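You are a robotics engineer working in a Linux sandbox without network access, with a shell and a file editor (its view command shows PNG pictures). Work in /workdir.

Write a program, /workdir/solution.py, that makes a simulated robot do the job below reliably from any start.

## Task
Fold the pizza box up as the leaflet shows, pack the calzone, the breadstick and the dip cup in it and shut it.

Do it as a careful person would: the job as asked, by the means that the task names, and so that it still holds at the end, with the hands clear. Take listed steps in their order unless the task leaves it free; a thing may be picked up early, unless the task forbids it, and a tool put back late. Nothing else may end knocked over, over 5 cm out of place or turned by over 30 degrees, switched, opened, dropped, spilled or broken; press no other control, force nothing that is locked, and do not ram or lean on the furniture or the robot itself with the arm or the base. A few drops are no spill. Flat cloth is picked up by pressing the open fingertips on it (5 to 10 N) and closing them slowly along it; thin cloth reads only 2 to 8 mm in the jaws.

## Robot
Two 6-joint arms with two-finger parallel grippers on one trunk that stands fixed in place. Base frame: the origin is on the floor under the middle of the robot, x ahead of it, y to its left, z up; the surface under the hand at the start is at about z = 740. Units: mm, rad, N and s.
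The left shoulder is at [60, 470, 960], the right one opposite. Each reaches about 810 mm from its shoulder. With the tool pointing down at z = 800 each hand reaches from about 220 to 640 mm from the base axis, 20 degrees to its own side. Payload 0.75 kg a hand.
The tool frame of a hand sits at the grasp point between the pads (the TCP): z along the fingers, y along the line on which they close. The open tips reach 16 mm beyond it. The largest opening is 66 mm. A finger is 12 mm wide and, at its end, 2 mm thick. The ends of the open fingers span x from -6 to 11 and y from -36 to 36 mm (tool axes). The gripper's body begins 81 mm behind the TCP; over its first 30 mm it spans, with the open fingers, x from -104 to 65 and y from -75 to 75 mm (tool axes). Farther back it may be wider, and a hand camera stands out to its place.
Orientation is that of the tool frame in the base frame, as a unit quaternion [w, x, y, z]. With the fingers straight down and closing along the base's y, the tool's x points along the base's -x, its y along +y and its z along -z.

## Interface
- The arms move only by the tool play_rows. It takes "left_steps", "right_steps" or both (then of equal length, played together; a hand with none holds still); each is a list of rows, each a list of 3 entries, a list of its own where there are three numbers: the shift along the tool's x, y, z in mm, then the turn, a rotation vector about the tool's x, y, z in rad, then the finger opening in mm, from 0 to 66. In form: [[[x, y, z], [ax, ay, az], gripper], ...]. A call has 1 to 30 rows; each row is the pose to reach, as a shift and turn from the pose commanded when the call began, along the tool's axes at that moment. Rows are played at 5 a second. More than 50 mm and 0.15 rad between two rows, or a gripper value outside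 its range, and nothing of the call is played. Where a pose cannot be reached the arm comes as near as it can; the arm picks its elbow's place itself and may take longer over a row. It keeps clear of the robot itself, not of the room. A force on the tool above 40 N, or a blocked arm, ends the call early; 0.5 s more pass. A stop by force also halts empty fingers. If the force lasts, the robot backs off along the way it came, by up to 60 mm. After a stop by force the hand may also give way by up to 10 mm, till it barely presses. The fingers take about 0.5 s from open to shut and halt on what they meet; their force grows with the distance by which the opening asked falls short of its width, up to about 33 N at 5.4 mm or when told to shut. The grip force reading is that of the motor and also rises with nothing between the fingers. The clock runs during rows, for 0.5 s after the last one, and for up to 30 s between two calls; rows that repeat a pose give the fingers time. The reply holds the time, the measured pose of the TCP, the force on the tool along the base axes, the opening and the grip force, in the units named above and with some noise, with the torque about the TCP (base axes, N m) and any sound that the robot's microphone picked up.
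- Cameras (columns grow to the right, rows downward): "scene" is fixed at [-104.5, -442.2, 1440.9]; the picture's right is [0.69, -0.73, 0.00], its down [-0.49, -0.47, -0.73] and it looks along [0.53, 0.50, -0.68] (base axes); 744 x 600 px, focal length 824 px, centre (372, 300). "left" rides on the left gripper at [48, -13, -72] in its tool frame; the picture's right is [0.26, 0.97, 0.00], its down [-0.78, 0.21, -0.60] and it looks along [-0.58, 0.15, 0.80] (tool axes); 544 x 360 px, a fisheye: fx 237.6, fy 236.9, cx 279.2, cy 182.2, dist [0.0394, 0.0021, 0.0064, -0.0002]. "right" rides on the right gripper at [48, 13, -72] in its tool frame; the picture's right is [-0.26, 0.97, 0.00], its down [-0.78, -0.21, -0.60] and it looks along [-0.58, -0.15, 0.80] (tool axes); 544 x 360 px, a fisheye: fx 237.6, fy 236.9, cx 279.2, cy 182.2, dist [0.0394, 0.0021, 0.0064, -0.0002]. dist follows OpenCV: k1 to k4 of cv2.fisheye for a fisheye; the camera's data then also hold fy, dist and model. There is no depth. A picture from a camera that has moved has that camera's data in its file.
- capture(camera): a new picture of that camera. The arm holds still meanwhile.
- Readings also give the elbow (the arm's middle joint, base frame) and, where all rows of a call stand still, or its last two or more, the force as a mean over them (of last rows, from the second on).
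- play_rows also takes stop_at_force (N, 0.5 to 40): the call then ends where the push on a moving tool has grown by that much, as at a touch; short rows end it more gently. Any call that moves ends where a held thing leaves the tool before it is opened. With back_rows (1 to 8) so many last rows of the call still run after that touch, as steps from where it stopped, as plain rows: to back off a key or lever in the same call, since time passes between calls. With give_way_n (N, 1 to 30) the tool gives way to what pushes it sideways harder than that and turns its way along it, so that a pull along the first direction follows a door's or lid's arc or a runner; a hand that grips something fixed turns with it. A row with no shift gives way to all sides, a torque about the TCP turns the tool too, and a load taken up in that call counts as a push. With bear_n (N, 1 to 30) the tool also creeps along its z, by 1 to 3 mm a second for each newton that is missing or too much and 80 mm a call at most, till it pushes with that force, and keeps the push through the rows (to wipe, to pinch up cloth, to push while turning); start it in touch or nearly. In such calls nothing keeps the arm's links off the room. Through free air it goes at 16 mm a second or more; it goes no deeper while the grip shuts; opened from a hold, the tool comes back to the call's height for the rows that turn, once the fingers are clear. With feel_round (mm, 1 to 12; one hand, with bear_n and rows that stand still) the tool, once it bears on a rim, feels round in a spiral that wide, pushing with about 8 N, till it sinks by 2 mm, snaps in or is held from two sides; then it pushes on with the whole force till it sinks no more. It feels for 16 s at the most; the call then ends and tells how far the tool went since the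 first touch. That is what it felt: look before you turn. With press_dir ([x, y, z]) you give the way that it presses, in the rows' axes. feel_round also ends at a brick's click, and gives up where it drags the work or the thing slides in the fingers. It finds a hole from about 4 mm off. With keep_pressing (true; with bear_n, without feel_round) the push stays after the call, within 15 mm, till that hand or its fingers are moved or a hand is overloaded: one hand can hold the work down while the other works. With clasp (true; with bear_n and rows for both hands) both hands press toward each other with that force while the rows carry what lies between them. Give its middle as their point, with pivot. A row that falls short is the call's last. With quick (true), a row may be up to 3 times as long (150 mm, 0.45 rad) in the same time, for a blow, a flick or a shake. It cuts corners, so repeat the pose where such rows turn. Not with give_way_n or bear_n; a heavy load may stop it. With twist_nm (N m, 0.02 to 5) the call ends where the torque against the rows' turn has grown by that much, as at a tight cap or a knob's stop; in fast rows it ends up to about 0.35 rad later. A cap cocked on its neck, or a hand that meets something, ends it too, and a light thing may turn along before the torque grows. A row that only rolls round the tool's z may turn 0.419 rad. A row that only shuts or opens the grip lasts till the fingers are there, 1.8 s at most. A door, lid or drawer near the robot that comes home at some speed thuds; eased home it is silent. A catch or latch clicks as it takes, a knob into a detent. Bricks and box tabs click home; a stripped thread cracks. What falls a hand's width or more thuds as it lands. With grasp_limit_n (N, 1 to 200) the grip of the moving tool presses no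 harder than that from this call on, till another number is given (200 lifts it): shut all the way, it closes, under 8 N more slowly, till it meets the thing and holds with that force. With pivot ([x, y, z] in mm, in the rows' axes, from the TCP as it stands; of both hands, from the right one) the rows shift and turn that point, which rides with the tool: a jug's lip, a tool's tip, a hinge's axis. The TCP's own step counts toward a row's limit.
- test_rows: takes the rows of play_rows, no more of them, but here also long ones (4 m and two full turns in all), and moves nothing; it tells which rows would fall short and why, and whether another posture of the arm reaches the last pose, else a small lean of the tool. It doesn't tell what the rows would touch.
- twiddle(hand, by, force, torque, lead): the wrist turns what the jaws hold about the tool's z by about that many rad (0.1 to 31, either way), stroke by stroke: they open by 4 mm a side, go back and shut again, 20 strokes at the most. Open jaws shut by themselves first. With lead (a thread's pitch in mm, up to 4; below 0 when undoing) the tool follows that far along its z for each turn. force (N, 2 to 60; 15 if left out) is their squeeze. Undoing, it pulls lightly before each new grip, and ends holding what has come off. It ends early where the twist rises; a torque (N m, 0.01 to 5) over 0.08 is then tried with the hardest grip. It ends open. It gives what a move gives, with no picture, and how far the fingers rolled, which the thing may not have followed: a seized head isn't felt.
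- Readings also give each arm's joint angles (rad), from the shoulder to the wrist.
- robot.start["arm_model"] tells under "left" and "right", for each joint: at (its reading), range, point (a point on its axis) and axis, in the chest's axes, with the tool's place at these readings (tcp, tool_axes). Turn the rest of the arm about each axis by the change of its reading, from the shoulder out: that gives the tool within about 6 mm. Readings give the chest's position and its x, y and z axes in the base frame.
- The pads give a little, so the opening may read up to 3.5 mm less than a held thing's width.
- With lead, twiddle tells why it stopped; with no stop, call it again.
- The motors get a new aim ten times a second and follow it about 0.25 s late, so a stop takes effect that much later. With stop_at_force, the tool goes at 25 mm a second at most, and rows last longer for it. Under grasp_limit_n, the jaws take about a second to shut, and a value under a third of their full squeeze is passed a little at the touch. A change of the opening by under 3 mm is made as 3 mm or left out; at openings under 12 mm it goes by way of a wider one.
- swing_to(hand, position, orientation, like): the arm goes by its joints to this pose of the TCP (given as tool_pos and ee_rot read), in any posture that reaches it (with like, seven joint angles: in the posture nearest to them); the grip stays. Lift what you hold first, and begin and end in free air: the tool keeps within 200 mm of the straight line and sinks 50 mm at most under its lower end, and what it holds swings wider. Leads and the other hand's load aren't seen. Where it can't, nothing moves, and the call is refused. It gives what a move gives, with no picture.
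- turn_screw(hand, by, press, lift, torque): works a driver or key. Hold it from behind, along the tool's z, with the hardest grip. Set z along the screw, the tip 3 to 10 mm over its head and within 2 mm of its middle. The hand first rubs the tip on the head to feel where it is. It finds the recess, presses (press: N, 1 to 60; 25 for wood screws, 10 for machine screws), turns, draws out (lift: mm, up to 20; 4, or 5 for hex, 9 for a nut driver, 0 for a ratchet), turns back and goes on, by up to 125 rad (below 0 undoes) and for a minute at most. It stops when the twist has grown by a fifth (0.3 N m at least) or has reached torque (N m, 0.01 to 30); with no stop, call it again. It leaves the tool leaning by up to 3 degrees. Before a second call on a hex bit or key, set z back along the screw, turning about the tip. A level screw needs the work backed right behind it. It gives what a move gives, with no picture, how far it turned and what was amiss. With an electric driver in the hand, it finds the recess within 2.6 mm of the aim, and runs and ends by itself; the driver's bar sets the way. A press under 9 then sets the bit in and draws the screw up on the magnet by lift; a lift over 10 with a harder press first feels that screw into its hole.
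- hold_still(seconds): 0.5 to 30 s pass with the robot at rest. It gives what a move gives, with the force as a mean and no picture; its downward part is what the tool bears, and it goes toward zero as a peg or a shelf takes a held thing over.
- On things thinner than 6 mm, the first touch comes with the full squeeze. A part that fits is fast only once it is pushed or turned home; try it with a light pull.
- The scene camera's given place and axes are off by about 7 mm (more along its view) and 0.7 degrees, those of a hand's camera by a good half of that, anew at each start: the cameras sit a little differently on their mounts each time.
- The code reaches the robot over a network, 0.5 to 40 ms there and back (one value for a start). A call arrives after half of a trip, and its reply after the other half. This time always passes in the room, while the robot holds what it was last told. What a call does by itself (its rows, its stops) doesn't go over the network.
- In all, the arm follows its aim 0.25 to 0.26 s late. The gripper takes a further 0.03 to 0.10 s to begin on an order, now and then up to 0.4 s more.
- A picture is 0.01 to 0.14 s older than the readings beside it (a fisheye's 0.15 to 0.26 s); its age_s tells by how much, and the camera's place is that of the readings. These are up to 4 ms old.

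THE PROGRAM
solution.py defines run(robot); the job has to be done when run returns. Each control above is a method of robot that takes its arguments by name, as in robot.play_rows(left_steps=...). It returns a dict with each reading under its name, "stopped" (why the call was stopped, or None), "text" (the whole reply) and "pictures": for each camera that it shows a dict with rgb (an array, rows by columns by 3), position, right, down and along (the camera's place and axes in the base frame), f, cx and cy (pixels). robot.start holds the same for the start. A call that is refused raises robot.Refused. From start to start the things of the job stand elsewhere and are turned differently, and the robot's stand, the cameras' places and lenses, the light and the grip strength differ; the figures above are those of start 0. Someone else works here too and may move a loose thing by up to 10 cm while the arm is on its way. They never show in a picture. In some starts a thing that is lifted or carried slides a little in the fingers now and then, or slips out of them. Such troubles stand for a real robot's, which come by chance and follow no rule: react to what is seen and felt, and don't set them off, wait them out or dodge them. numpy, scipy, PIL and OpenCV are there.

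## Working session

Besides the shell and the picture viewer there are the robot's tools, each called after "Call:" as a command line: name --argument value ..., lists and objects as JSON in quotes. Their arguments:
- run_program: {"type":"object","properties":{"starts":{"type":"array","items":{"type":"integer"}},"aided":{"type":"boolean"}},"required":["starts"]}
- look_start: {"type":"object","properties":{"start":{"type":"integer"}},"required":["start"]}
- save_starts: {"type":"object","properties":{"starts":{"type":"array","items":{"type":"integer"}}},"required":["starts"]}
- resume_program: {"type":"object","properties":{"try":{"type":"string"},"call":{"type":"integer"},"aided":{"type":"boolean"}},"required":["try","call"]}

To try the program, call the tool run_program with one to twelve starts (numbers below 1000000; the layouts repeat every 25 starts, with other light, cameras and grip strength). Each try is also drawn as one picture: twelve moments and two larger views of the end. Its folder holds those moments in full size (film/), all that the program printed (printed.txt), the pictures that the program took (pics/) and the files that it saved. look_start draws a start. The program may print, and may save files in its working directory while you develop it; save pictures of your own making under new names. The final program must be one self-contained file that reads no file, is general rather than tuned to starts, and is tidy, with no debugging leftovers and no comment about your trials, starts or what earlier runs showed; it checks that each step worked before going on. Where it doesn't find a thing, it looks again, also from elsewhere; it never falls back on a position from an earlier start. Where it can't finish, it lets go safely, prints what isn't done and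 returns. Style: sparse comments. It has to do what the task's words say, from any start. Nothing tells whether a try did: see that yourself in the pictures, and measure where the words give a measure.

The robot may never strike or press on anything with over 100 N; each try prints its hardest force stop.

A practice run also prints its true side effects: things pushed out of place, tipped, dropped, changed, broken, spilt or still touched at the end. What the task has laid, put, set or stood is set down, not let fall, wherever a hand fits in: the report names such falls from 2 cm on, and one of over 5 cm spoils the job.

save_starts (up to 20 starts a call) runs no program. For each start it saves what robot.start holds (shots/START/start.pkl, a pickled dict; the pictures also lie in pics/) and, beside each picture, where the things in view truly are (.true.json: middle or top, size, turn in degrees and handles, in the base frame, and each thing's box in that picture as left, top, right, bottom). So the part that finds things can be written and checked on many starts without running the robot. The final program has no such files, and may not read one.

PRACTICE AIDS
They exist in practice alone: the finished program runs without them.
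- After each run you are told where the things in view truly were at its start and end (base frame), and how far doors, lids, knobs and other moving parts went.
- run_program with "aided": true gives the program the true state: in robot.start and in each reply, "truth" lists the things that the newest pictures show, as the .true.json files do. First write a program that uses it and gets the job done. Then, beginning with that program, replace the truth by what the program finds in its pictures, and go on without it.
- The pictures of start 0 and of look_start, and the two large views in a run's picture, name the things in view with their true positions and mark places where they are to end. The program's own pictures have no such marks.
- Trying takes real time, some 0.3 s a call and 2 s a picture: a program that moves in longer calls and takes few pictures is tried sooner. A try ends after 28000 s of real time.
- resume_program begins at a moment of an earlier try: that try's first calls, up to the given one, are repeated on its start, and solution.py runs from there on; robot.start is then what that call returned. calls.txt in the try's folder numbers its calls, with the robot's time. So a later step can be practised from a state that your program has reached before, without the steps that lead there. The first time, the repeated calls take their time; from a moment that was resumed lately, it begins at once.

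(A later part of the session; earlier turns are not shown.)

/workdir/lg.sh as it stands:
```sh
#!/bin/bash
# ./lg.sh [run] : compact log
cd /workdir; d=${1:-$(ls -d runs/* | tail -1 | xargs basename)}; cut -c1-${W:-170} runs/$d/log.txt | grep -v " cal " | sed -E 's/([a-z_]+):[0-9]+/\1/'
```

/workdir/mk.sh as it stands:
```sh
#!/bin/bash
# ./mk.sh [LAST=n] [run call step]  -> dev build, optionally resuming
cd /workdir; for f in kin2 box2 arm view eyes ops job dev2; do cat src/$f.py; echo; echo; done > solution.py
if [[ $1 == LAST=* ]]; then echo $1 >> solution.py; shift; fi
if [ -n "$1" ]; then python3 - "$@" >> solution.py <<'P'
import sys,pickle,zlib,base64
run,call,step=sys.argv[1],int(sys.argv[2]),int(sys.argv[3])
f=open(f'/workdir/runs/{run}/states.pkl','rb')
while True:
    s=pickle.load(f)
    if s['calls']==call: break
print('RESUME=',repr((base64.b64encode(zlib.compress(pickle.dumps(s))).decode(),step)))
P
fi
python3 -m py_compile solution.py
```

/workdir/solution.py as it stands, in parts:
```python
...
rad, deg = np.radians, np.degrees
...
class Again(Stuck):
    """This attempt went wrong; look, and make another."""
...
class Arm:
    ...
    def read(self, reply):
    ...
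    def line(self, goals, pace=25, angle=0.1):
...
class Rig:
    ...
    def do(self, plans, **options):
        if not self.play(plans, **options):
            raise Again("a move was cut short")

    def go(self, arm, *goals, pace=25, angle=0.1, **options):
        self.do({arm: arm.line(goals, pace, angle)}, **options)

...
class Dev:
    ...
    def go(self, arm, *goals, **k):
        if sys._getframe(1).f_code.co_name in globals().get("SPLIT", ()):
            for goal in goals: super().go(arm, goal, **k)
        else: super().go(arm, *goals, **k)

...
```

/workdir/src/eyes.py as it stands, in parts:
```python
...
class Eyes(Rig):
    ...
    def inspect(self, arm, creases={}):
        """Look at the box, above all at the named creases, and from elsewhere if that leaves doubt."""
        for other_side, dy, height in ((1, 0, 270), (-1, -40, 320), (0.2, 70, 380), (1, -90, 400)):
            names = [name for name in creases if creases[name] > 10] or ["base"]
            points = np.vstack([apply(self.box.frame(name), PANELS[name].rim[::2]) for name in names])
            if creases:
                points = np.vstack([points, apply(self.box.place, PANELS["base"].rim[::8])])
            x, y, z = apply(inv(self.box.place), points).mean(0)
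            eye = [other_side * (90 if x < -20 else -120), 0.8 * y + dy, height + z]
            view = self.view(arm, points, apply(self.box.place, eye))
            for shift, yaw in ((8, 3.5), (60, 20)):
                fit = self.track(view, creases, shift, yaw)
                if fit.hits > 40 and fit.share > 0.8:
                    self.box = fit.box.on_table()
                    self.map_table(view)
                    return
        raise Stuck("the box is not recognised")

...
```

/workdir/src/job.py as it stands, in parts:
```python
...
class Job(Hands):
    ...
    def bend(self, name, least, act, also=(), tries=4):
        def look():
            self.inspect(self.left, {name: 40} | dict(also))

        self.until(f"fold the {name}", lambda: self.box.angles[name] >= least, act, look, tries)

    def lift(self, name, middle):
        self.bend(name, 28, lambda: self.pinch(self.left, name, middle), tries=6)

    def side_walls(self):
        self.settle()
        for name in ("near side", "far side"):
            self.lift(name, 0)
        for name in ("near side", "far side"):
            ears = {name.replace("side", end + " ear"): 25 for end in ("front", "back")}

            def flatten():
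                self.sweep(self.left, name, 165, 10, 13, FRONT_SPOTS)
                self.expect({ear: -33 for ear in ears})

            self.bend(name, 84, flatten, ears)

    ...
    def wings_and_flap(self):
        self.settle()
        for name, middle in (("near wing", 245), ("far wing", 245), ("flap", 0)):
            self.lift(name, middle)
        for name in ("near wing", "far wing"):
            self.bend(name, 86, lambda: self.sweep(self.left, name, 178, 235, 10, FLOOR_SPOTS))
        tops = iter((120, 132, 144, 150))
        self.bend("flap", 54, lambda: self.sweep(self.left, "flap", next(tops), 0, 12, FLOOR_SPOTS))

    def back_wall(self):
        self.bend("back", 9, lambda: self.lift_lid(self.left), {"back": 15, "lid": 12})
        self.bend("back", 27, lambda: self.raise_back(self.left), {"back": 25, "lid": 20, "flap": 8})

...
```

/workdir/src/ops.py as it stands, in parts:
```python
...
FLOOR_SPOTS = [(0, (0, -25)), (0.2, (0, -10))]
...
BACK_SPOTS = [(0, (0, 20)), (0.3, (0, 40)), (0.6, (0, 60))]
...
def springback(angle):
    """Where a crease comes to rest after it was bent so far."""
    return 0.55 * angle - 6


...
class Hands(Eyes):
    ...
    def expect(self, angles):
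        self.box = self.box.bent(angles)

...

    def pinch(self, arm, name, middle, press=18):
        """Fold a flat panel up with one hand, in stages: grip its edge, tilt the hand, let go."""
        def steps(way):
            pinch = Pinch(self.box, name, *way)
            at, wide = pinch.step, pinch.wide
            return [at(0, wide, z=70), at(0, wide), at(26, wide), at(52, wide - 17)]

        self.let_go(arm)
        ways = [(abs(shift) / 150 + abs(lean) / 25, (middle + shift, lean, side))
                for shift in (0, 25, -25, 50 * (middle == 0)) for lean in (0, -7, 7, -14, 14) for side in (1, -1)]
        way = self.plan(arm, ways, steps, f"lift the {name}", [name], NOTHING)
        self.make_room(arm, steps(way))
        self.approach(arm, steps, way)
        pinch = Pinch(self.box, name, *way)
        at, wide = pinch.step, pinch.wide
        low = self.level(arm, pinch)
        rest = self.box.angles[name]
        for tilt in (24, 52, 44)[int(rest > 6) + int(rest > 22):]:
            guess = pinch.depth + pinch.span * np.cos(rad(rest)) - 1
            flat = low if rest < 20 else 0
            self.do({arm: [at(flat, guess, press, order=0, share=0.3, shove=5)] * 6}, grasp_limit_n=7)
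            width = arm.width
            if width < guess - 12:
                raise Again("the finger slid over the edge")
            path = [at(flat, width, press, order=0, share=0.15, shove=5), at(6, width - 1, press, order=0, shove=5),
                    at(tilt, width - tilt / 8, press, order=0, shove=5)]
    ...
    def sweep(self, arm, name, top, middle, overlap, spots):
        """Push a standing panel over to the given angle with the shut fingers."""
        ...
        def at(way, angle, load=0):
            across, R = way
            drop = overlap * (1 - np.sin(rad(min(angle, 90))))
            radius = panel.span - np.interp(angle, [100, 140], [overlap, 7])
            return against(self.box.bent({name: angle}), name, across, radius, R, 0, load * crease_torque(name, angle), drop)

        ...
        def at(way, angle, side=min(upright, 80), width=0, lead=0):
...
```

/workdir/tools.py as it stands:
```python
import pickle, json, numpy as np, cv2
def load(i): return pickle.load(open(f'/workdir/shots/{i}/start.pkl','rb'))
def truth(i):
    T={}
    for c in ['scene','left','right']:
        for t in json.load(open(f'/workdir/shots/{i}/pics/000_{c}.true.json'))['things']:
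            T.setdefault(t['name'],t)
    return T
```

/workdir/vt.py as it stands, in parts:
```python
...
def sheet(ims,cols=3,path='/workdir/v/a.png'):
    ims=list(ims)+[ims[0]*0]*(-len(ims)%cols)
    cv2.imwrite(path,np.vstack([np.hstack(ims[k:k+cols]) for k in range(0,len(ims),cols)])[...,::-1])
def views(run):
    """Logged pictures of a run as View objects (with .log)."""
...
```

View /workdir/runs/077_start0/film.png

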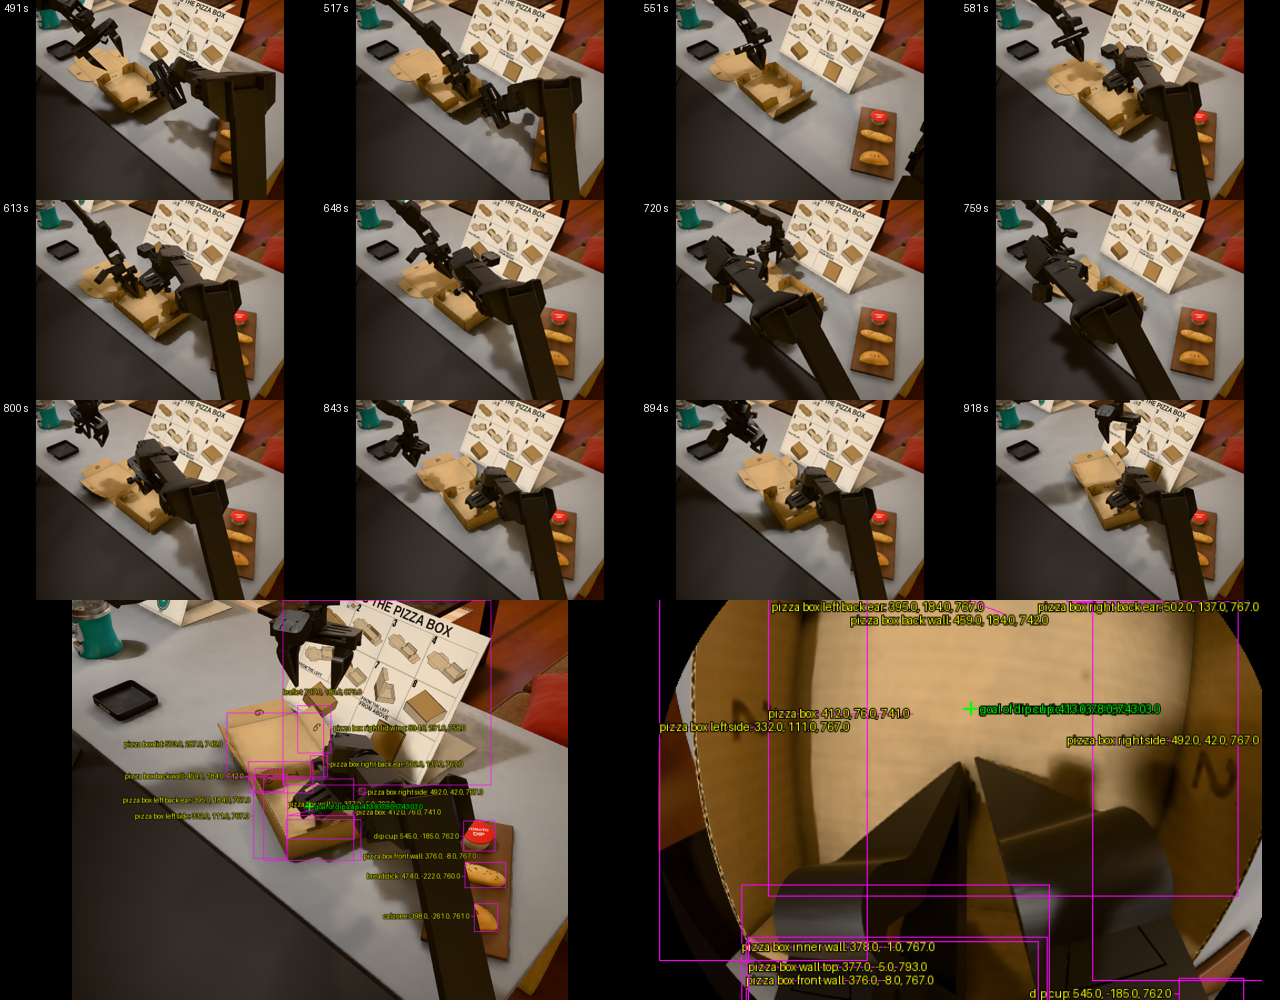

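```bash
cd /workdir && grep -n "def " src/ops_old.py; sed -n '/def pinch/,/def make_room/p' src/ops_old.py | head -120; cut -c1-200 runs/062_start0/printed.txt | head -70
```

```text
6:def crease_torque(name, angle):
13:def leans(headings, tilts, rolls=(0, 90, 180, 270)):
21:    def __init__(self, box, name, across, lean, side):
31:    def step(self, tilt, width, press=0, z=0, order=None, share=0, shove=0):
37:    def heights(self, arm):
43:    def yaw(self):
46:    def plan(self, arm, ways, steps_of, what, touch=(), beside=None):
52:    def rise(self, arm, height=70):
56:    def press_ways(self, arm, spots):
61:    def hold(self, arm, spots, beside=None, press=20, width=6, later=()):
62:        def steps(way):
73:    def let_go(self, arm):
77:    def plan_held(self, arm, ways, steps_of, what, touch, spots, later=()):
86:    def sweep(self, arm, name, top, spots, overlaps=(13,), V=0):
92:        def at(way, angle, load=0):
98:        def steps(way):
130:    def turn_ear(self, arm, name, top=168, V=0):
136:        def at(way, angle, side=min(upright, 80), width=0, lead=0):
146:        def steps(way):
164:    def level(self, arm, pinch, wide):
175:    def pinch(self, arm, name, spots, tilts=(24, 52, 52), press=18, force=14, V=0):
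179:        def steps(way):
204:    def drag(self, goal, spots, press=14):
208:            def steps(way):
231:    def front_axes(self, tilt, lean, side):
234:    def take_wall(self, arm, name, spots, beside=None):
238:        def steps(way):
253:    def swept(self, arm, steps):
257:    def raise_front(self, arm, V=0):
261:        def under(way, reach, height):
265:        def at(way, angle, clear=0, load=0):
271:        def steps(way):
294:    def roll(self, arm, V=0):
299:        def at(way, front, top, inner, tilt, width, radius, force=0, clear=0):
308:        def path(way):
313:        def steps(way):
335:    def lift_lid(self, arm, V=0):
339:        def at(way, back, width=0):
347:        def steps(way):
363:    def raise_back(self, arm, V=0):
367:        def at(way, back, lid=0, clear=0):
373:        def steps(way):
389:    def on_front(self, arm, press, beside=None, later=()):
391:        def steps(way):
402:    def shut(self, V=0):
407:        def behind(side, back, lid, radius, clear=0, force=0):
414:        def backing(side, lid, force=3, shove=0):
419:        def over(side):
423:        def tucking(side, lid, flap, clear=0, force=0):
431:        def tuck(side):
462:    def lift(self, arm, name, spots, least, V=0):
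470:    def walls(self):
478:    def ears(self):
    def pinch(self, arm, name, spots, tilts=(24, 52, 52), press=18, force=14, V=0):
        """Fold a panel up with one hand, in stages: grip its edge, tilt the hand, let go."""
        show = self.show if V else lambda *a: None

        def steps(way):
            pinch = Pinch(self.box, name, *way)
            at, wide = pinch.step, pinch.wide
            return [at(0, wide, z=70), at(0, wide), at(max(tilts) / 2, wide), at(max(tilts), wide - 17)]

        ways = [(cost + abs(lean) / 25, (across, lean, side)) for cost, across in spots for lean in (0, -7, 7, -14, 14) for side in (1, -1)]
        way = self.plan(arm, ways, steps, f"lift the {name}", [name])
        pinch = Pinch(self.box, name, *way)
        at, wide = pinch.step, pinch.wide
        self.travel(arm, at(0, wide, z=70))
        low = self.level(arm, pinch, wide)
        rest = self.box.angles[name]
        for tilt in tilts:
            guess = pinch.depth + pinch.span * np.cos(rad(rest)) - 1
            flat = low if rest < 20 else 0
            self.play({arm: [at(flat, guess, press, order=0, share=0.3, shove=5)] * 6}, grasp_limit_n=7); show(arm, 'sq')
            width = arm.width
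            path = [at(flat, width, press, order=0, share=0.15, shove=5), at(6, width - 1, press, order=0, shove=5), at(tilt, width - tilt / 8, press, order=0, shove=5)]
            self.play({arm: path[:1] + arm.line(path, angle=0.12)}, grasp_limit_n=force); show(arm, 'tilt')
            self.play({arm: [at(tilt, arm.width + 4, 12)]})
            self.go(arm, at(tilt - 10, wide, 12), at(flat, wide, 12, share=0.2), angle=0.12)
            rest = 0.55 * (rest + tilt - 5)
        self.go(arm, at(0, wide), at(0, wide, z=75))
        self.look(arm.name); self.show(arm, f'{name} {way}')

    def drag(self, goal, spots, press=14):
        """Slide the box to a place with the fingertips of both hands."""
        start, plans = self.box.place, {}
        for arm in (self.left, self.right):
            def steps(way):
                first = corner(apply(start, [*way[0], 2]), way[1], 6)
                last = corner(apply(goal, [*way[0], 2]), way[1], 6)
                first.box, last.box = self.box, Box(goal, self.box.angles)
                return [first.moved(Z * 70), first, last, last.moved(Z * 70)]

            above, first, last, _ = steps(self.plan(arm, self.press_ways(arm, spots[arm.name]), steps, "slide the box"))
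            self.travel(arm, above)
            plans[arm] = first, last
        self.play({arm: arm.line([first.moved(Z * 8)]) for arm, (first, _) in plans.items()})
        self.play({arm: arm.line([first, first.moved(push=-Z * press)], 4) for arm, (first, _) in plans.items()})
        n = int(max(gap(first.T, last.T)[0] for first, last in plans.values()) / 8) + 2
        paths = {}
        for arm, (first, last) in plans.items():
            spot = apply(inv(start) @ first.T, first.point)
            points = [apply(blend(start, goal, s), spot) for s in np.linspace(0, 1, n)]
            push = press * (0.5 * unit(points[-1] - points[0] + 1e-6) - Z)
            paths[arm] = [first.moved(p - points[0], push=push) for p in points]
        self.play(paths)
        self.show(self.left, "drag"); self.show(self.right, "drag")
        self.play({arm: arm.line([arm.step.moved(), arm.step.moved(Z * 70)]) for arm in plans})
        self.look("left")

    def front_axes(self, tilt, lean, side):
        return self.box.place[:3, :3] @ turn(X * rad(tilt)) @ turn(-Y * rad(lean)) @ axes(-Z, side * Y)

    def take_wall(self, arm, name, spots, beside=None):
        """Grip a side wall from above."""
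        box, panel = self.box, PANELS[name]

        def steps(way):
            across, lean, sign = way
            spot = apply(box.frame(name), panel.point(across, 26, CARD / 2))
            step = finger(spot, box.place[:3, :3] @ turn(X * rad(lean)) @ axes(-Z, sign * X), 24)
            return [step.moved(Z * 60), step]

        toward = -np.sign(arm.chain.shoulder[1])
        ways = [(cost + lean / 100, (across, toward * lean, sign)) for cost, across in spots for lean in (0, 15, 30, 42) for sign in (1, -1)]
        self.let_go(arm)
        above, step = steps(self.plan(arm, ways, steps, f"grip the {name}", [name], beside))
        self.travel(arm, above)
        self.go(arm, step, pace=15)
        self.grip(arm, 0, 2, grasp_limit_n=25)
        self.show(arm, "took")

    def swept(self, arm, steps):
        balls = [arm.balls(arm.chain.solve(step.T), step.width) for step in steps]
        return [np.concatenate(part) for part in zip(*balls)]

    def raise_front(self, arm, V=0):
        """While the other hand lifts the box a little, get under the front panels and push them upright."""
        box, other = self.box, self.other(arm)

        def under(way, reach, height):
            across, lean, side = way
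            return corner(apply(box.place, [across, -198.7 + reach, height]), self.front_axes(44, lean, side), 0)

        def at(way, angle, clear=0, load=0):
            across, lean, side = way
            bent = box.bent({"front": angle, "top": 6 * load, "inner": 6 * load})
            step = against(bent, "inner", across, 30, self.front_axes(45 - angle / 6, lean, side))
            return step.moved(-clear * box.place[:3, 1], push=bent.frame("inner")[:3, 2] * load * 1.5)

        def steps(way):
            start, end = under(way, -20, 4), at(way, 45, 15)
            return [start.moved(Z * 60), start, at(way, 45), at(way, 89, load=1), end, end.moved(Z * 50)]

        ways = [(abs(lean) / 60 + abs(across + 20) / 100, (across, lean, side)) for across in (-20, 0) for lean in (0, 10, 20) for side in (1, -1)]
        way = self.plan(arm, ways, steps, "raise the front wall", ["inner", "top", "front"], NOTHING)
        above, start, _, _, end, away = steps(way)
        self.let_go(arm)
        self.take_wall(other, "near side", [(0, -10), (0.2, 10)], self.swept(arm, steps(way)))
        self.travel(arm, above)
        self.go(arm, start, pace=15)
        held = other.step
        self.go(other, held.moved(Z * 30), pace=10); self.show(other, "lifted")
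        self.look("right")
        self.go(arm, under(way, 10, 4), pace=8); self.show(arm, "under")
        self.play({other: other.line([held, held.moved(push=-Z * 12)], 8), arm: arm.line([at(way, 20)], 8)}); self.show(arm, "down")
        path = [at(way, a, load=2 if a < 40 else 1) for a in np.linspace(30, 89, 5)]
        for part in ([[p] for p in path] if V else [path]):
            self.go(arm, *part, pace=12); self.show(arm, "raise")
        self.go(arm, at(way, 70, load=0.4), at(way, 55), end, away, pace=20)
        self.play({other: [held, held.moved(width=24), held.moved(width=24)] + other.line([held.moved(Z * 60, 24)])[1:]})
        self.look(arm.name); self.show(arm, f"front {way}")

    def roll(self, arm, V=0):
flap (0, 0, -1) l e [-1. -0. -1.] F [-0.  0. -6.] w 54.8 0 [388, 96, 742] -1  lf=39 bw=0 llw=0 l=-0 rlw=0
STOP row 3 (left hand): the force on the tool passed its limit at 49 N (th
near wing (245, 0, -1) l e [ 1. -0.  1.] F [-0.  0. -6.] w 56.4 0 [397, 95, 742] -1  bw=-0 llw=4 l=0
near wing (245, 0, -1) l e [-0. -1.  0.] F [ 0. -0. -6.] w 56.4 0 [401, 94, 742] -2  llw=69
far wing (245, 7, -1) l e [-0. -0. -1.] F [-0.  0. -6.] w 56.2 0 [399, 94, 742] -1  rlw=39
far wing (245, 7, -1) l e [-0. -1. -2.] F [ 0. -0. -6.] w 55.9 0 [399, 93, 742] -1  rlw=71
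```

```bash
cd /workdir && python3 - <<'E'
import re
p='src/ops.py'; s=open(p).read()
s=s.replace('''    def pinch(self, arm, name, middle, press=18):
        """Fold a flat panel up with one hand, in stages: grip its edge, tilt the hand, let go."""''','''    def pinch(self, arm, name, middle, top, press=18):
        """Bend a flat panel to the given angle with one hand, in stages: grip it, tilt the hand, let go."""''')
a=s.index("        for tilt in (24, 52, 44)"); b=s.index("        self.go(arm, at(0, wide), at(0, wide, z=75))")
s=s[:a]+'''        for _ in range(5):
            guess = pinch.depth + pinch.span * np.cos(rad(rest)) - 1
            flat, raised = low if rest < 20 else 0, rest > 22
            self.do({arm: [at(flat, guess, press, order=0, share=0.3, shove=5)] * 6}, grasp_limit_n=14 if raised else 7)
            width = arm.width
            by_faces = width < guess - 14
            if by_faces and not raised:
                raise Again("the finger slid over the edge")
            tilt = top - 93 if by_faces else 52 if rest > 6 else 24
            path = [at(flat, width, press, order=0, share=0.15, shove=5), at(6, width - 1, press, order=0, shove=5),
                    at(tilt, width - tilt / 8 * (not by_faces), press, order=0, shove=5)]
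            self.do({arm: path[:1] + arm.line(path, angle=0.12)}, grasp_limit_n=14)
            self.do({arm: [at(tilt, arm.width + 4, 12)]})
            self.go(arm, at(tilt - 10, wide, 12), at(flat, wide, 12, share=0.2), angle=0.12)
            peak = top if by_faces else rest + tilt + 5
            rest = springback(peak)
            self.expect({name: rest})
            if peak >= top:
                break
'''+s[b:]
s=s.replace("            tilt = top - 93 if by_faces","            tilt = max(top - 93, 10) if by_faces")
open(p,'w').write(s)
p='src/job.py'; s=open(p).read()
s=s.replace('''    def lift(self, name, middle):
        self.bend(name, 28, lambda: self.pinch(self.left, name, middle), tries=6)

''','')
s=s.replace("            self.lift(name, 0)\n","            self.bend(name, 28, lambda: self.pinch(self.left, name, 0, 75), tries=6)\n")
a=s.index("        for name, middle in ((\"near wing\""); b=s.index("    def back_wall")
s=s[:a]+'''        for name in ("near wing", "far wing"):
            self.bend(name, 54, lambda: self.pinch(self.left, name, 245, 137), tries=6)
        tops = iter((121, 121, 128, 128, 135, 135))
        self.bend("flap", 54, lambda: self.pinch(self.left, "flap", 0, next(tops)), tries=6)
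        for name in ("near wing", "far wing"):
            self.bend(name, 86, lambda: self.sweep(self.left, name, 178, 225, 10, BACK_SPOTS[1:] + FLOOR_SPOTS))

'''+s[b:]
open(p,'w').write(s)
p='src/eyes.py'; s=open(p).read()
s=s.replace("eye = [other_side * (90 if x < -20 else -120), 0.8 * y + dy, height + z]","""across = 0.4 * x if names[0].endswith("wing") else 90 if x < -20 else -120
            eye = [other_side * across, 0.8 * y + dy, height + z]""")
open(p,'w').write(s)
E
grep -n "^FLOOR_SPOTS\|^BACK_SPOTS" src/ops.py; sed -i 's/BACK_SPOTS\[1:\] + FLOOR_SPOTS/WING_SPOTS/' src/job.py; sed -i 's/^BACK_SPOTS = .*/&\nWING_SPOTS = [(0, (0, 35)), (0.2, (0, 5)), (0.4, (0, -25))]/' src/ops.py
./mk.sh 077_start0 282 5; echo 'SPLIT=[]; MAXCALL=700' >> solution.py
```

```text
2:FLOOR_SPOTS = [(0, (0, -25)), (0.2, (0, -10))]
4:BACK_SPOTS = [(0, (0, 20)), (0.3, (0, 40)), (0.6, (0, 60))]
```

Call:
resume_program --try "runs/077_start0" --call 282 --aided true

```text
start 0: the program ran to its end; ended at 1267 s after 260 calls; force stops 0; side effects: none; picture: runs/078_start0/film.png
truly, at the start (base frame, mm): pizza box middle [416.0, 110.0, 741.0], turned 11.0 degrees; calzone middle [398.0, -261.0, 761.0], turned -55.0 degrees; pizza box inside top [416.0, 111.0, 743.0], turned 11.0 degrees; breadstick middle [474.0, -222.0, 760.0], turned -68.0 degrees; dip cup middle [545.0, -185.0, 762.0], turned -52.0 degrees; pizza box left side middle [306.0, 88.0, 741.0], turned to 0.0 degrees (shut 90.0, open 0.0); pizza box left front ear middle [329.0, -27.0, 741.0], turned to -0.0 degrees (shut 90.0, open 0.0); pizza box front wall middle [439.0, -5.0, 741.0], turned to -0.0 degrees (shut 90.0, open 0.0); pizza box wall top middle [445.0, -34.0, 741.0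], turned to -0.0 degrees (shut 90.0, open 0.0); serving board middle [474.0, -222.0, 745.0], turned -62.0 degrees; pizza box left back ear middle [284.0, 202.0, 741.0], turned to 0.0 degrees (shut 90.0, open 0.0); pizza box inner wall middle [450.0, -62.0, 741.0], turned to 0.0 degrees (shut 90.0, open 0.0); pizza box back wall middle [394.0, 225.0, 741.0], turned to -0.0 degrees (shut 90.0, open 0.0); pizza box right side middle [526.0, 132.0, 741.0], turned to 0.0 degrees (shut 90.0, open 0.0); pizza box right front ear middle [549.0, 16.0, 741.0], turned to -0.0 degrees (shut 90.0, open 0.0); pizza box right back ear middle [503.0, 246.0, 741.0], turned to 0.0 degrees (shut 90.0, open 0.0)
truly, at the end (base frame, mm): pizza box middle [384.0, 91.0, 741.0], turned -2.0 degrees; calzone middle [354.0, 62.0, 754.0], turned -82.0 degrees; pizza box inside top [384.0, 92.0, 743.0], turned -2.0 degrees; breadstick middle [425.0, 91.0, 753.0], turned -92.0 degrees; dip cup middle [362.0, 138.0, 756.0], turned -11.0 degrees; pizza box back wall middle [387.0, 183.0, 767.0], turned to 87.6 degrees (shut 90.0, open 0.0); pizza box right back ear middle [445.0, 177.0, 767.0], turned to 89.5 degrees (shut 90.0, open 0.0); pizza box lid middle [385.0, 98.0, 791.0], turned to 93.1 degrees (shut 90.0, open 0.0); pizza box left back ear middle [329.0, 181.0, 767.0], turned to 89.5 degrees (shut 90.0, open 0.0); pizza box right side middle [471.0, 88.0, 767.0], turned to 89.4 degrees (shut 90.0, open 0.0); pizza box left lid wing middle [302.0, 97.0, 771.0], turned to 89.8 degrees (shut 90.0, open 0.0); pizza box left side middle [298.0, 93.0, 767.0], turned to 89.4 degrees (shut 90.0, open 0.0); pizza box wall top middle [382.0, 2.0, 793.0], turned to 89.1 degrees (shut 90.0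, open 0.0); pizza box lid flap middle [382.0, 11.0, 769.0], turned to 86.7 degrees (shut 90.0, open 0.0); pizza box inner wall middle [382.0, 6.0, 767.0], turned to 90.1 degrees (shut 90.0, open 0.0); pizza box front wall middle [382.0, -1.0, 767.0], turned to 89.4 degrees (shut 90.0, open 0.0)
truly, parts that move: pizza box left side turns from 90 (shut) to 0 (open) degrees: 0 at the start, 0 to 91.8 on the way, 89.4 at the end; pizza box left front ear turns from 90 (shut) to 0 (open) degrees: -0 at the start, -0 to 97.6 on the way, 89.6 at the end; pizza box front wall turns from 90 (shut) to 0 (open) degrees: -0 at the start, -0 to 90.5 on the way, 89.4 at the end; pizza box wall top turns from 90 (shut) to 0 (open) degrees: -0 at the start, -0 to 96.6 on the way, 89.1 at the end; pizza box left back ear turns from 90 (shut) to 0 (open) degrees: 0 at the start, 0 to 90 on the way, 89.5 at the end; pizza box inner wall turns from 90 (shut) to 0 (open) degrees: 0 at the start, 0 to 111.6 on the way, 90.1 at the end; pizza box back wall turns from 90 (shut) to 0 (open) degrees: -0 at the start, -0.1 to 90.5 on the way, 87.6 at the end; pizza box right side turns from 90 (shut) to 0 (open) degrees: 0 at the start, 0 to 90.1 on the way, 89.4 at the end
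!! 464 pack the dip cup the dip cup has moved
!! 472 pack the dip cup the dip cup has moved
ALL DONE
542 calls 747 s @=384,91,-2 fr=89 to=89 in=90 ba=88 li=93 fl=87 ns=89 nfe=90 nbe=90 nw=90 fs=89 ffe=90 fbe=90 fw=94 cal=[354,62,754,-82,0] bre=[425,91,753,-92,0] dip=[362,138,756,-11,0] ser=[474,-222,745,-62,0]
```

```bash
cd /workdir && ./lg.sh
```

```text
###### 5 the wings and the flap call 282
== fold the near wing call 282 t 0
285 glance l 176/179 s0 d=[-2,3] 0 
  286 level L e[0,1,1] F[2,-1,4] w59.7/0 
  287 level L e[0,1,1] F[-3,1,27] w59.1/0 
  288 level L e[0,1,1] F[-1,0,24] w59.9/0 
  289 level L e[0,1,0] F[-5,2,21] w59.7/0 
  290 pinch L e[0,1,0] F[-10,3,27] w50.8/4 @=385,101,-3
  291 pinch L e[0,1,1] F[-7,3,16] w47.8/2 nw=25
  292 pinch L e[0,0,0] F[5,-1,14] w50.8/0 nw=9
  293 pinch L e[0,0,0] F[1,-1,15] w59.7/0 
  294 pinch L e[-1,1,0] F[-12,4,27] w49.7/9 
  295 pinch L e[-1,0,1] F[-14,3,28] w41.6/9 nw=71
  296 pinch L e[-2,0,0] F[6,-2,12] w44.0/0 @=387,100,-4 nw=33
  297 pinch L e[-2,0,0] F[0,0,17] w59.1/0 
  298 pinch L e[4,-1,0] F[-4,1,20] w33.5/12 @=388,99,-4 nw=34
  299 pinch L e[5,-1,-5] F[-8,1,14] w13.2/16 nw=118
  300 pinch L e[1,-1,1] F[-4,2,20] w17.0/0 nw=114
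  301 pinch L e[0,-1,0] F[2,-2,14] w59.9/0 nw=61
  302 pinch L e[8,-1,0] F[-1,-1,11] w17.6/3 @=386,99,-4 nw=63
  303 pinch L e[3,-2,0] F[-14,3,24] w15.1/17 @=392,99,-3 nw=108
  304 pinch L e[2,-2,1] F[6,-3,15] w19.2/0 nw=103
  305 pinch L e[2,-1,0] F[7,-3,8] w60.2/1 nw=61
  306 pinch L e[0,-1,0] F[0,0,-6] w59.9/0 
310 inspect l 104/104 s0 d=[-2,2] 0 nw=63/61
== fold the far wing call 310 t 82
312 glance l 56/69 s0 d=[-1,2] 0 
  313 level L e[1,1,0] F[2,0,3] w61.8/0 
  314 level L e[1,0,1] F[3,0,18] w59.1/0 
  315 level L e[1,0,2] F[-6,3,16] w58.9/0 
  316 level L e[1,0,0] F[8,-3,13] w58.6/0 
  317 pinch L e[-1,0,0] F[5,0,15] w49.1/9 @=391,99,-3
  318 pinch L e[-1,0,0] F[6,0,12] w40.2/12 @=389,98,-3 fw=26
  319 pinch L e[-1,0,0] F[0,1,11] w43.2/0 @=388,98,-2 fw=10
  320 pinch L e[-2,-1,0] F[-6,3,18] w60.2/1 @=388,97,-2
  321 pinch L e[-5,0,0] F[2,0,20] w42.4/4 
  322 pinch L e[-3,-2,1] F[-4,1,32] w39.4/13 fw=65
  323 pinch L e[-4,-2,0] F[-10,3,16] w41.9/0 @=389,97,-2 fw=31
  324 pinch L e[-1,-3,0] F[-4,1,16] w60.5/0 fw=29
  325 pinch L e[-7,-2,0] F[4,-1,22] w36.2/12 @=388,97,-2
  326 pinch L e[-4,-5,1] F[-4,1,31] w33.5/12 fw=84
  327 pinch L e[-4,-5,1] F[-7,1,16] w38.3/3 fw=72
  328 pinch L e[-3,-6,0] F[-5,-1,17] w59.7/0 @=388,98,-2 fw=40
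  329 pinch L e[-11,-5,-1] F[-4,0,26] w26.7/7 @=386,99,-2 fw=48
  330 pinch L e[-6,-5,-2] F[-2,-3,29] w16.2/16 @=389,99,-2 fw=114
  331 pinch L e[-4,-6,1] F[-8,1,18] w20.8/7 fw=108
  332 pinch L e[-3,-8,0] F[-6,0,16] w60.2/0 fw=60
  333 pinch L e[-10,-5,0] F[-4,-1,20] w28.4/3 @=388,99,-1
  334 pinch L e[-7,-6,-5] F[1,-4,22] w8.9/15 @=392,101,-2 fw=125
  335 pinch L e[-2,-6,0] F[-2,-3,18] w12.7/4 fw=120
  336 pinch L e[-1,-7,0] F[-2,-1,14] w59.4/0 fw=67
  337 pinch L e[1,0,0] F[0,0,-5] w59.9/0 
339 inspect l 63/63 s0 d=[-2,2] 1 fw=68/67
== fold the flap call 339 t 173
341 glance l 27/27 s0 d=[-1,3] 1 
  342 level L e[-1,1,0] F[2,0,4] w58.9/0 
  343 level L e[-1,1,1] F[-3,1,24] w58.6/0 
  344 level L e[0,1,2] F[0,1,17] w58.9/0 
  345 level L e[0,1,0] F[-3,1,15] w58.9/0 
  346 pinch L e[0,1,0] F[-2,6,15] w48.6/9 
  347 pinch L e[0,1,1] F[-7,10,25] w47.0/13 fl=30
  348 pinch L e[0,0,1] F[3,-1,14] w50.0/0 fl=9
  349 pinch L e[1,0,0] F[1,1,19] w58.6/0 
  350 pinch L e[1,0,0] F[-4,6,23] w47.8/8 fl=10
  351 pinch L e[2,4,1] F[-5,9,28] w38.6/10 @=393,99,-2 fl=64 fbe=83
  352 pinch L e[1,4,1] F[3,1,12] w40.5/0 @=392,99,-2 fl=30
  353 pinch L e[1,4,0] F[4,1,13] w59.1/0 fl=29
  354 pinch L e[1,-1,0] F[1,5,17] w35.4/12 @=392,96,-2
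  355 pinch L e[1,2,4] F[-8,9,32] w33.2/12 fl=84
  356 pinch L e[1,1,2] F[5,-4,14] w38.9/10 @=391,96,-2 fl=72
  357 pinch L e[1,1,0] F[4,-1,10] w58.9/0 fl=40
  358 pinch L e[1,-9,0] F[-3,1,20] w17.8/2 @=392,96,-2 fl=63
  359 pinch L e[1,-3,-1] F[-2,5,20] w8.1/14 fl=102
  360 pinch L e[1,0,0] F[-5,3,18] w10.8/0 fl=100
  361 pinch L e[2,1,0] F[4,2,13] w59.4/0 fl=54
  362 pinch L e[0,1,-1] F[0,0,-7] w59.4/0 
364 inspect l 95/96 s0 d=[-2,2] 0 fl=52/54
== fold the flap call 364 t 238
366 glance l 25/25 s0 d=[-2,2] 1 
  367 level L e[1,0,0] F[2,0,4] w59.1/0 
  368 level L e[1,0,1] F[-4,1,24] w58.9/0 
  369 level L e[1,1,2] F[2,1,16] w58.9/0 
  370 level L e[1,0,0] F[-1,1,12] w59.1/1 
  371 pinch L e[-1,-7,0] F[-2,1,12] w23.5/0 @=391,94,-2 fl=64
  372 pinch L e[-1,-2,-3] F[-5,8,23] w5.4/23 @=391,92,-2 fl=129
  373 pinch L e[-1,2,1] F[-5,3,23] w9.7/2 fl=125
  374 pinch L e[0,2,0] F[1,0,12] w58.9/0 fl=68
  375 pinch L e[-1,-5,0] F[-3,4,20] w20.2/0 @=393,91,-1
  376 pinch L e[0,-1,-2] F[-6,8,25] w7.3/14 @=393,92,-1 fl=127
  377 pinch L e[0,1,2] F[-6,4,23] w12.4/0 fl=122
  378 pinch L e[0,1,0] F[3,0,10] w59.4/0 fl=71
  379 pinch L e[0,-6,0] F[-3,3,22] w21.1/0 @=395,89,-1 fl=70
  380 pinch L e[0,-2,0] F[-7,8,27] w11.3/17 @=396,90,-1 fl=121
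  381 pinch L e[0,-1,1] F[0,-2,13] w14.9/7 fl=117
  382 pinch L e[1,0,1] F[2,0,9] w59.4/0 fl=71
  383 pinch L e[0,-14,0] F[0,-2,19] w2.4/26 @=397,90,-1 fl=90
  384 pinch L e[0,0,1] F[-6,8,25] w2.7/15 fl=111
  385 pinch L e[0,0,1] F[0,0,15] w6.5/0 @=396,90,-1 fl=106
  386 pinch L e[1,0,1] F[1,-1,12] w59.1/0 fl=69
  387 pinch L e[1,-1,0] F[0,-1,-6] w59.4/0 
389 inspect l 97/97 s0 d=[-2,2] 1 fl=69/69
== fold the near wing call 389 t 302
391 glance r 47/47 s0 d=[-1,1] 1 
  392 hold R e[0,0,0] F[-8,-14,3] w5.9/0 
  393 hold R e[1,0,-2] F[4,8,20] w4.3/0 
395 glance l 42/42 s0 d=[0,2] 1 
  396 sweep L e[0,0,0] F[1,-1,3] w0.0/16 
  397 sweep L e[-5,-1,3] F[-16,7,27] w0.0/16 @=396,89,-1 nw=172
  398 sweep L e[1,-1,0] F[0,1,-6] w0.0/16 nw=91
400 inspect l 93/93 s0 d=[-1,3] 1 nw=92/91
== fold the far wing call 400 t 338
402 glance l 77/81 s0 d=[-1,2] 1 
  403 sweep L e[1,0,0] F[2,-1,3] w0.0/18 
  404 sweep L e[7,2,3] F[8,-1,15] w0.0/18 fw=172
  405 sweep L e[1,0,-1] F[0,0,-6] w0.0/18 fw=83
407 inspect l 129/129 s0 d=[-1,3] 1 fw=84/83
== fold the far wing call 407 t 364
409 glance l 84/88 s0 d=[-1,1] 1 
  410 sweep L e[1,0,1] F[2,0,4] w0.0/24 
  411 sweep L e[5,1,3] F[6,0,17] w0.0/25 fw=172
  412 sweep L e[0,-1,-1] F[0,0,-5] w0.0/25 fw=95
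414 inspect l 124/128 s0 d=[-1,2] 1 fw=96/95
###### 6 the back wall call 414
== fold the back call 414 t 388
417 glance l 51/53 s0 d=[-1,5] 1 
  418 lift_lid L e[0,0,-1] F[2,-1,3] w21.9/0 
  419 take_card L e[-1,1,-1] F[2,-1,4] w1.9/34 nw=90
  420 lift_lid L e[-1,1,-1] F[5,-4,-3] w1.9/33 ba=20 li=3 nbe=84 nw=91 fbe=84
  421 lift_lid L e[0,-1,-1] F[0,0,-5] w21.9/0 ba=10
423 inspect l 91/91 s0 d=[-1,4] 1 ba=8/10 li=-0/-2
== fold the back call 423 t 430
425 glance l 48/50 s0 d=[-1,4] 1 
  426 lift_lid L e[0,-1,0] F[1,-1,3] w23.8/0 li=-2
  427 take_card L e[-1,0,-1] F[1,0,4] w1.9/33 nw=90
  428 lift_lid L e[0,1,-1] F[6,-4,-4] w1.9/34 ba=23 li=0
  429 lift_lid L e[0,0,0] F[0,0,-6] w21.9/0 ba=12
431 inspect l 90/94 s0 d=[-1,4] 1 ba=9/12 li=1/-2
== fold the back call 431 t 460
433 glance l 47/48 s0 d=[0,5] 1 
  434 lift_lid L e[0,-1,0] F[2,-1,4] w23.8/0 li=-2
  435 take_card L e[-1,0,-1] F[-1,0,1] w1.9/29 ba=11 nw=91
  436 lift_lid L e[-1,1,-1] F[6,-4,-3] w1.9/29 ba=23 li=0
  437 lift_lid L e[0,0,-1] F[1,0,-6] w21.9/0 ba=12 nw=90
439 inspect l 90/94 s0 d=[-2,4] 0 ba=10/12 li=-0/-1
== fold the back call 439 t 493
441 glance l 84/84 s0 d=[0,0] 1 
  442 raise_back L e[1,-1,-1] F[-4,-1,4] w0.0/26 li=-2
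  444 raise_back L e[1,-1,0] F[0,-2,2] w0.0/25 ba=45 li=8 nbe=86 nw=91 fbe=86
  445 raise_back L e[1,0,0] F[1,-1,-5] w0.0/26 ba=35 nbe=84 fbe=85
447 inspect l 120/123 s0 d=[0,2] 0 ba=32/35 li=10/6
###### 7 packing the food call 447
== drag to [385. 100.] call 447
  448 let_go R e[1,0,1] F[8,14,-4] w5.9/0 li=6 fbe=84
452 glance l 45/52 s0 d=[-1,4] 1 
  453 drag R e[-1,-1,-2] F[-8,-10,3] w5.9/0 L e[1,1,1] F[1,-1,3] w5.9/0 
  454 drag R e[2,1,-1] F[-1,0,12] w5.9/0 L e[0,2,1] F[-1,2,17] w5.9/0 
  455 drag R e[2,0,-1] F[4,-4,13] w6.2/1 L e[1,1,1] F[10,-7,10] w5.9/0 @=388,95,-1 ba=34
  456 drag R e[1,-1,0] F[1,1,-5] w5.9/0 L e[2,0,0] F[1,-1,-6] w5.9/0 @=387,96,-1
458 inspect l 115/116 s0 d=[1,2] 1 
== pack the dip cup call 461 t 570
464 food dip d=[6.8, 13.1, -10.0] h=-62 [63.0, 59.0]
!! Again the dip cup has moved
  465 back_off R e[-1,-1,-1] F[0,0,1] w65.9/0 nw=90
  466 back_off R e[1,0,1] F[10,4,-2] w65.9/0 
468 food dip d=[0.5, 2.6, 0.0] h=79 [55.0, 54.0] bre d=[0.5, 2.0, 0.0] h=0 [101.0, 30.0]
== pack the dip cup call 470 t 587
!! Again the dip cup has moved
  473 back_off R e[0,1,0] F[-7,-6,3] w65.9/0 
  474 back_off R e[1,0,1] F[6,7,-2] w65.9/0 
476 food dip d=[0.1, 3.9, 0.0] h=-60 [54.0, 54.0] bre d=[-0.3, 3.0, 0.0] h=0 [101.0, 30.0]
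== pack the dip cup call 478 t 601
480 food dip d=[-5.2, 1.8, 0.0] h=-37 [55.0, 46.0]
  481 put_in R e[1,-1,0] F[-6,-3,4] w65.9/0 
  482 put_in R e[0,0,0] F[-6,-3,5] w65.9/0 
  483 put_in R e[2,0,0] F[-4,-2,4] w50.0/6 dip=[543,-183,762,-52,0]
  484 put_in R e[0,0,-2] F[-8,-12,3] w50.0/5 dip=[364,141,765,-10,0]
  485 put_in R e[0,1,0] F[-6,-8,4] w50.0/5 dip=[364,142,756,-10,0]
  486 put_in R e[0,1,0] F[-2,-3,0] w61.8/0 
  487 put_in R e[1,0,-1] F[9,14,-4] w61.8/0 
== pack the calzone call 490 t 628
  493 put_in R e[0,0,0] F[3,1,2] w59.9/0 
  494 put_in R e[0,0,-1] F[2,1,3] w59.9/0 
  495 put_in R e[-2,0,-3] F[-3,-1,2] w39.4/7 cal=[397,-262,760,-55,2]
  496 put_in R e[-1,0,-1] F[-1,0,2] w40.2/6 cal=[358,67,768,-81,2]
  497 put_in R e[-2,-2,-3] F[-5,-8,2] w40.2/6 cal=[357,66,754,-81,2]
  498 put_in R e[-2,-2,-3] F[2,2,0] w56.2/0 cal=[357,66,754,-81,0]
  499 put_in R e[0,-1,0] F[10,15,-4] w56.2/0 
503 food bre d=[0.7, 2.8, 0.0] h=0 [101.0, 29.0]
== pack the breadstick call 503 t 652
505 food bre d=[0.7, 4.2, -10.0] h=0 [109.0, 31.0]
  506 put_in R e[0,1,0] F[-8,-3,4] w40.0/0 
  507 put_in R e[0,1,1] F[-7,-3,3] w40.0/0 
  508 put_in R e[2,2,0] F[-4,-1,4] w27.0/4 bre=[477,-221,760,-69,0]
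  509 put_in R e[-2,1,-2] F[-4,-7,3] w27.0/4 bre=[428,96,764,-91,0]
  510 put_in R e[-2,1,0] F[-8,-10,3] w26.7/4 bre=[428,96,753,-91,0]
  511 put_in R e[-2,2,0] F[0,0,0] w35.9/0 
  512 put_in R e[0,1,0] F[10,13,-5] w35.9/0 
###### 8 shutting the lid call 516
518 inspect l 129/129 s5 d=[0,1] 1 
== shut the lid call 518 t 677
520 glance r 51/54 s7 d=[-1,0] 0 
  521 press_front R e[0,-1,0] F[-5,-6,3] w29.7/0 
  522 press_front R e[1,-2,-2] F[-2,-3,15] w30.0/0 fr=90
  525 shut L e[1,2,0] F[-5,5,6] w65.9/0 ba=90 li=60 nbe=90 fbe=90
  526 shut R e[1,1,0] F[7,7,-4] w29.7/0 @=387,95,-1 fr=89 li=61 cal=[357,65,754,-81,0] bre=[428,95,753,-91,0] dip=[364,141,756,-10,0]
  528 shut R e[0,0,1] F[-5,-5,2] w0.0/26 L e[-1,-4,0] F[-3,3,4] w65.9/0 @=385,90,-2 cal=[355,61,754,-82,0] bre=[426,91,753,-92,0] dip=[363,137,756,-10,0]
  529 shut R e[0,-1,0] F[-6,-9,4] w0.0/26 L e[-1,-3,-1] F[-3,4,5] w65.9/0 li=64 fl=88
  530 shut R e[5,-4,1] F[-5,-12,3] w0.0/25 L e[-1,-3,-1] F[-3,4,6] w65.9/0 fl=115
  531 shut R e[2,0,3] F[1,-1,3] w0.0/26 L e[0,-3,2] F[-2,4,9] w65.9/0 ba=89 li=68 fl=119
  532 shut R e[3,1,3] F[1,-2,4] w0.0/26 L e[1,-2,1] F[-4,6,10] w65.9/0 ba=86 li=77 fl=117 nbe=89 fbe=89
  533 shut R e[2,2,4] F[2,-2,3] w0.0/26 L e[1,-2,2] F[-3,4,9] w65.9/0 li=81 fl=118 fw=94 dip=[363,137,756,-11,0]
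  534 shut L e[1,-2,2] F[-6,4,14] w65.9/0 li=82 fl=117
  535 shut R e[1,0,0] F[7,6,-6] w0.0/26 @=384,91,-2 ba=88 li=87 fl=91 cal=[354,62,754,-82,0] dip=[362,138,756,-11,0]
  536 shut L e[-1,-2,-2] F[0,-1,6] w65.9/0 ba=87 li=91 fl=88
  537 shut R e[-1,1,-1] F[-7,-7,2] w0.0/25 
  538 shut R e[0,0,-2] F[2,1,4] w0.0/26 ba=88 li=93 fl=87 nbe=90 fbe=90
  539 shut L e[1,0,0] F[0,-1,-6] w65.9/0 
  540 shut R e[0,1,0] F[8,6,-4] w0.0/26 bre=[425,91,753,-92,0]
542 inspect r 129/138 s11 d=[-1,0] 1 ba=86/88 li=111/93 fl=90/87
```

View /workdir/runs/078_start0/film.png

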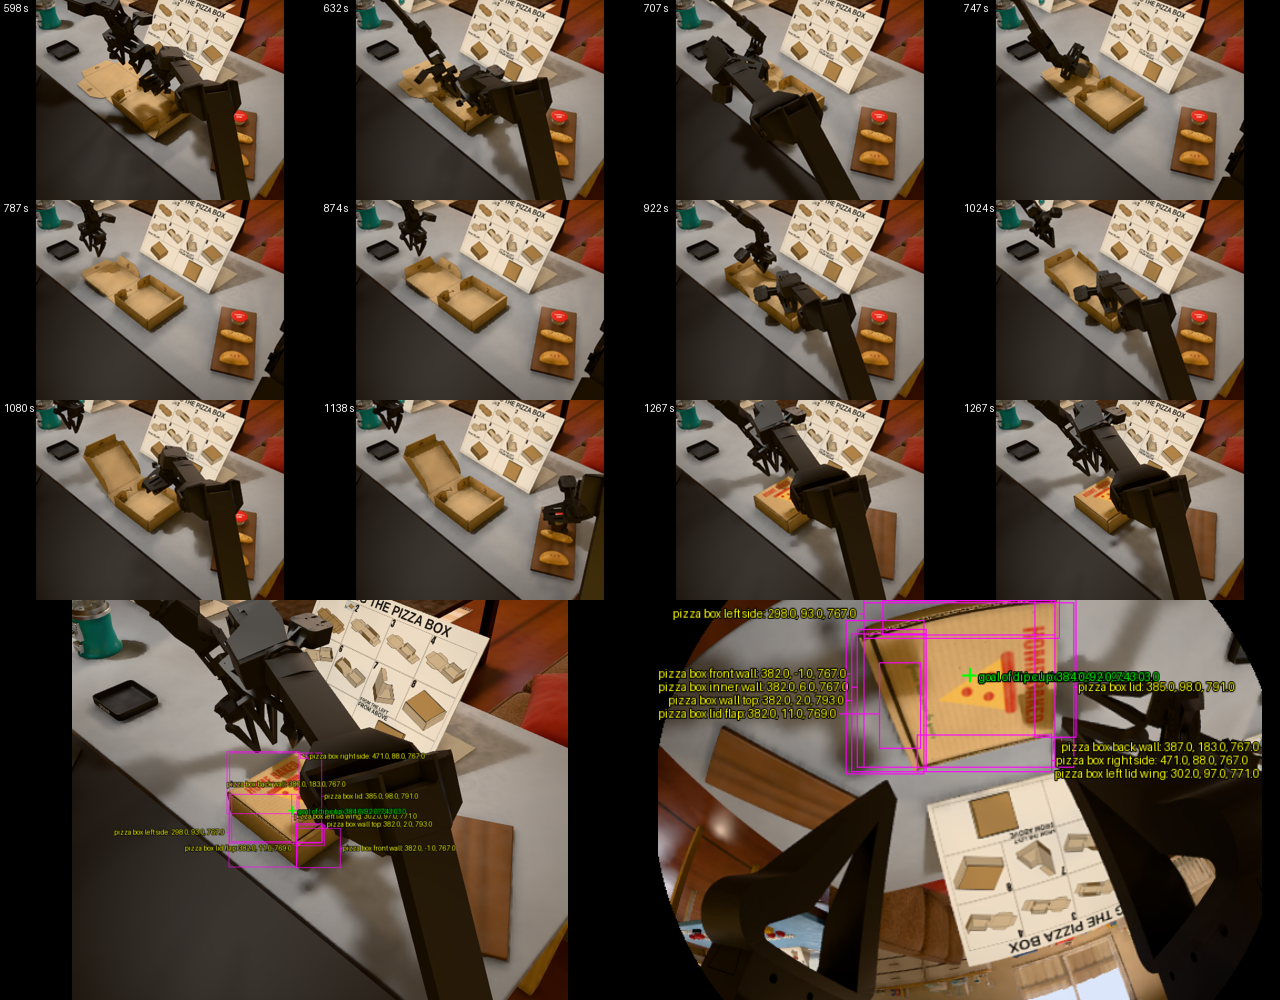

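```bash
cd /workdir && sed -i 's/grep -v " cal "/grep -vE "^[0-9]+ cal "/' lg.sh && grep food runs/078_start0/log.txt; python3 - <<'E'
from vt import *
vs=[v for v in views("078_start0") if v.log['call']>=460]
print([(v.log['call'],v.log['where']) for v in vs])
ims=[]
for v in vs:
    if v.log['call'] in (461,464,472,480,492,505,516,518,542):
        im=(255*(v.lens['rgb']/255)**.7).astype(np.uint8).copy(); cv2.putText(im,str(v.log['call']),(5,350),0,.6,(255,255,255)); ims.append(im)
sheet(ims)
E
```

```text
###### 7 packing the food call 447
461 food dip d=[-0.5, 1.3, 0.0] h=34 [55.0, 49.0] cal d=[2.6, 2.1, 0.0] h=-1 [83.0, 47.0] bre d=[0.2, 3.0, 0.0] h=0 [101.0, 30.0]
464 food dip d=[6.8, 13.1, -10.0] h=-62 [63.0, 59.0]
468 food dip d=[0.5, 2.6, 0.0] h=79 [55.0, 54.0] bre d=[0.5, 2.0, 0.0] h=0 [101.0, 30.0]
470 food cal d=[2.4, 2.0, 0.0] h=-1 [83.0, 46.0] bre d=[1.5, 2.8, 0.0] h=0 [100.0, 31.0]
472 food dip d=[13.1, 3.6, -10.0] h=39 [62.0, 61.0] cal d=[88.6, 21.0, -10.0] h=-22 [79.0, 35.0] bre d=[12.6, -18.0, -10.0] h=-9 [79.0, 35.0]
476 food dip d=[0.1, 3.9, 0.0] h=-60 [54.0, 54.0] bre d=[-0.3, 3.0, 0.0] h=0 [101.0, 30.0]
478 food dip d=[1.8, -4.2, 0.0] h=61 [56.0, 38.0] cal d=[2.1, 1.7, 0.0] h=-1 [84.0, 46.0] bre d=[1.3, 2.8, 0.0] h=0 [101.0, 31.0]
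480 food dip d=[-5.2, 1.8, 0.0] h=-37 [55.0, 46.0]
490 food dip d=[3.8, 0.9, 0.0] h=-87 [54.0, 41.0] cal d=[1.1, 3.2, 0.0] h=-8 [84.0, 49.0] bre d=[0.9, 1.9, 0.0] h=0 [104.0, 30.0]
492 food cal d=[2.6, 2.2, 0.0] h=-1 [82.0, 45.0]
501 food dip d=[3.6, 0.4, 0.0] h=-88 [54.0, 43.0] cal d=[-0.8, 4.7, 0.0] h=3 [78.0, 45.0]
503 food bre d=[0.7, 2.8, 0.0] h=0 [101.0, 29.0]
505 food bre d=[0.7, 4.2, -10.0] h=0 [109.0, 31.0]
514 food dip d=[3.3, 0.9, 0.0] h=-87 [53.0, 44.0] cal d=[-0.9, 4.6, 0.0] h=3 [77.0, 45.0]
516 food cal d=[-1.5, 4.2, 0.0] h=2 [78.0, 46.0] bre d=[-2.6, 4.1, 0.0] h=0 [101.0, 29.0]
[(461, 'seek_food:1587'), (464, 'put_in:1363'), (468, 'seek_food:1587'), (470, 'seek_food:1587'), (472, 'put_in:1363'), (476, 'seek_food:1587'), (478, 'seek_food:1587'), (480, 'put_in:1363'), (490, 'seek_food:1587'), (492, 'put_in:1363'), (501, 'seek_food:1587'), (503, 'seek_food:1587'), (505, 'put_in:1363'), (514, 'seek_food:1587'), (516, 'seek_food:1587'), (518, 'inspect:853'), (520, 'glance:836'), (542, 'inspect:853')]
```

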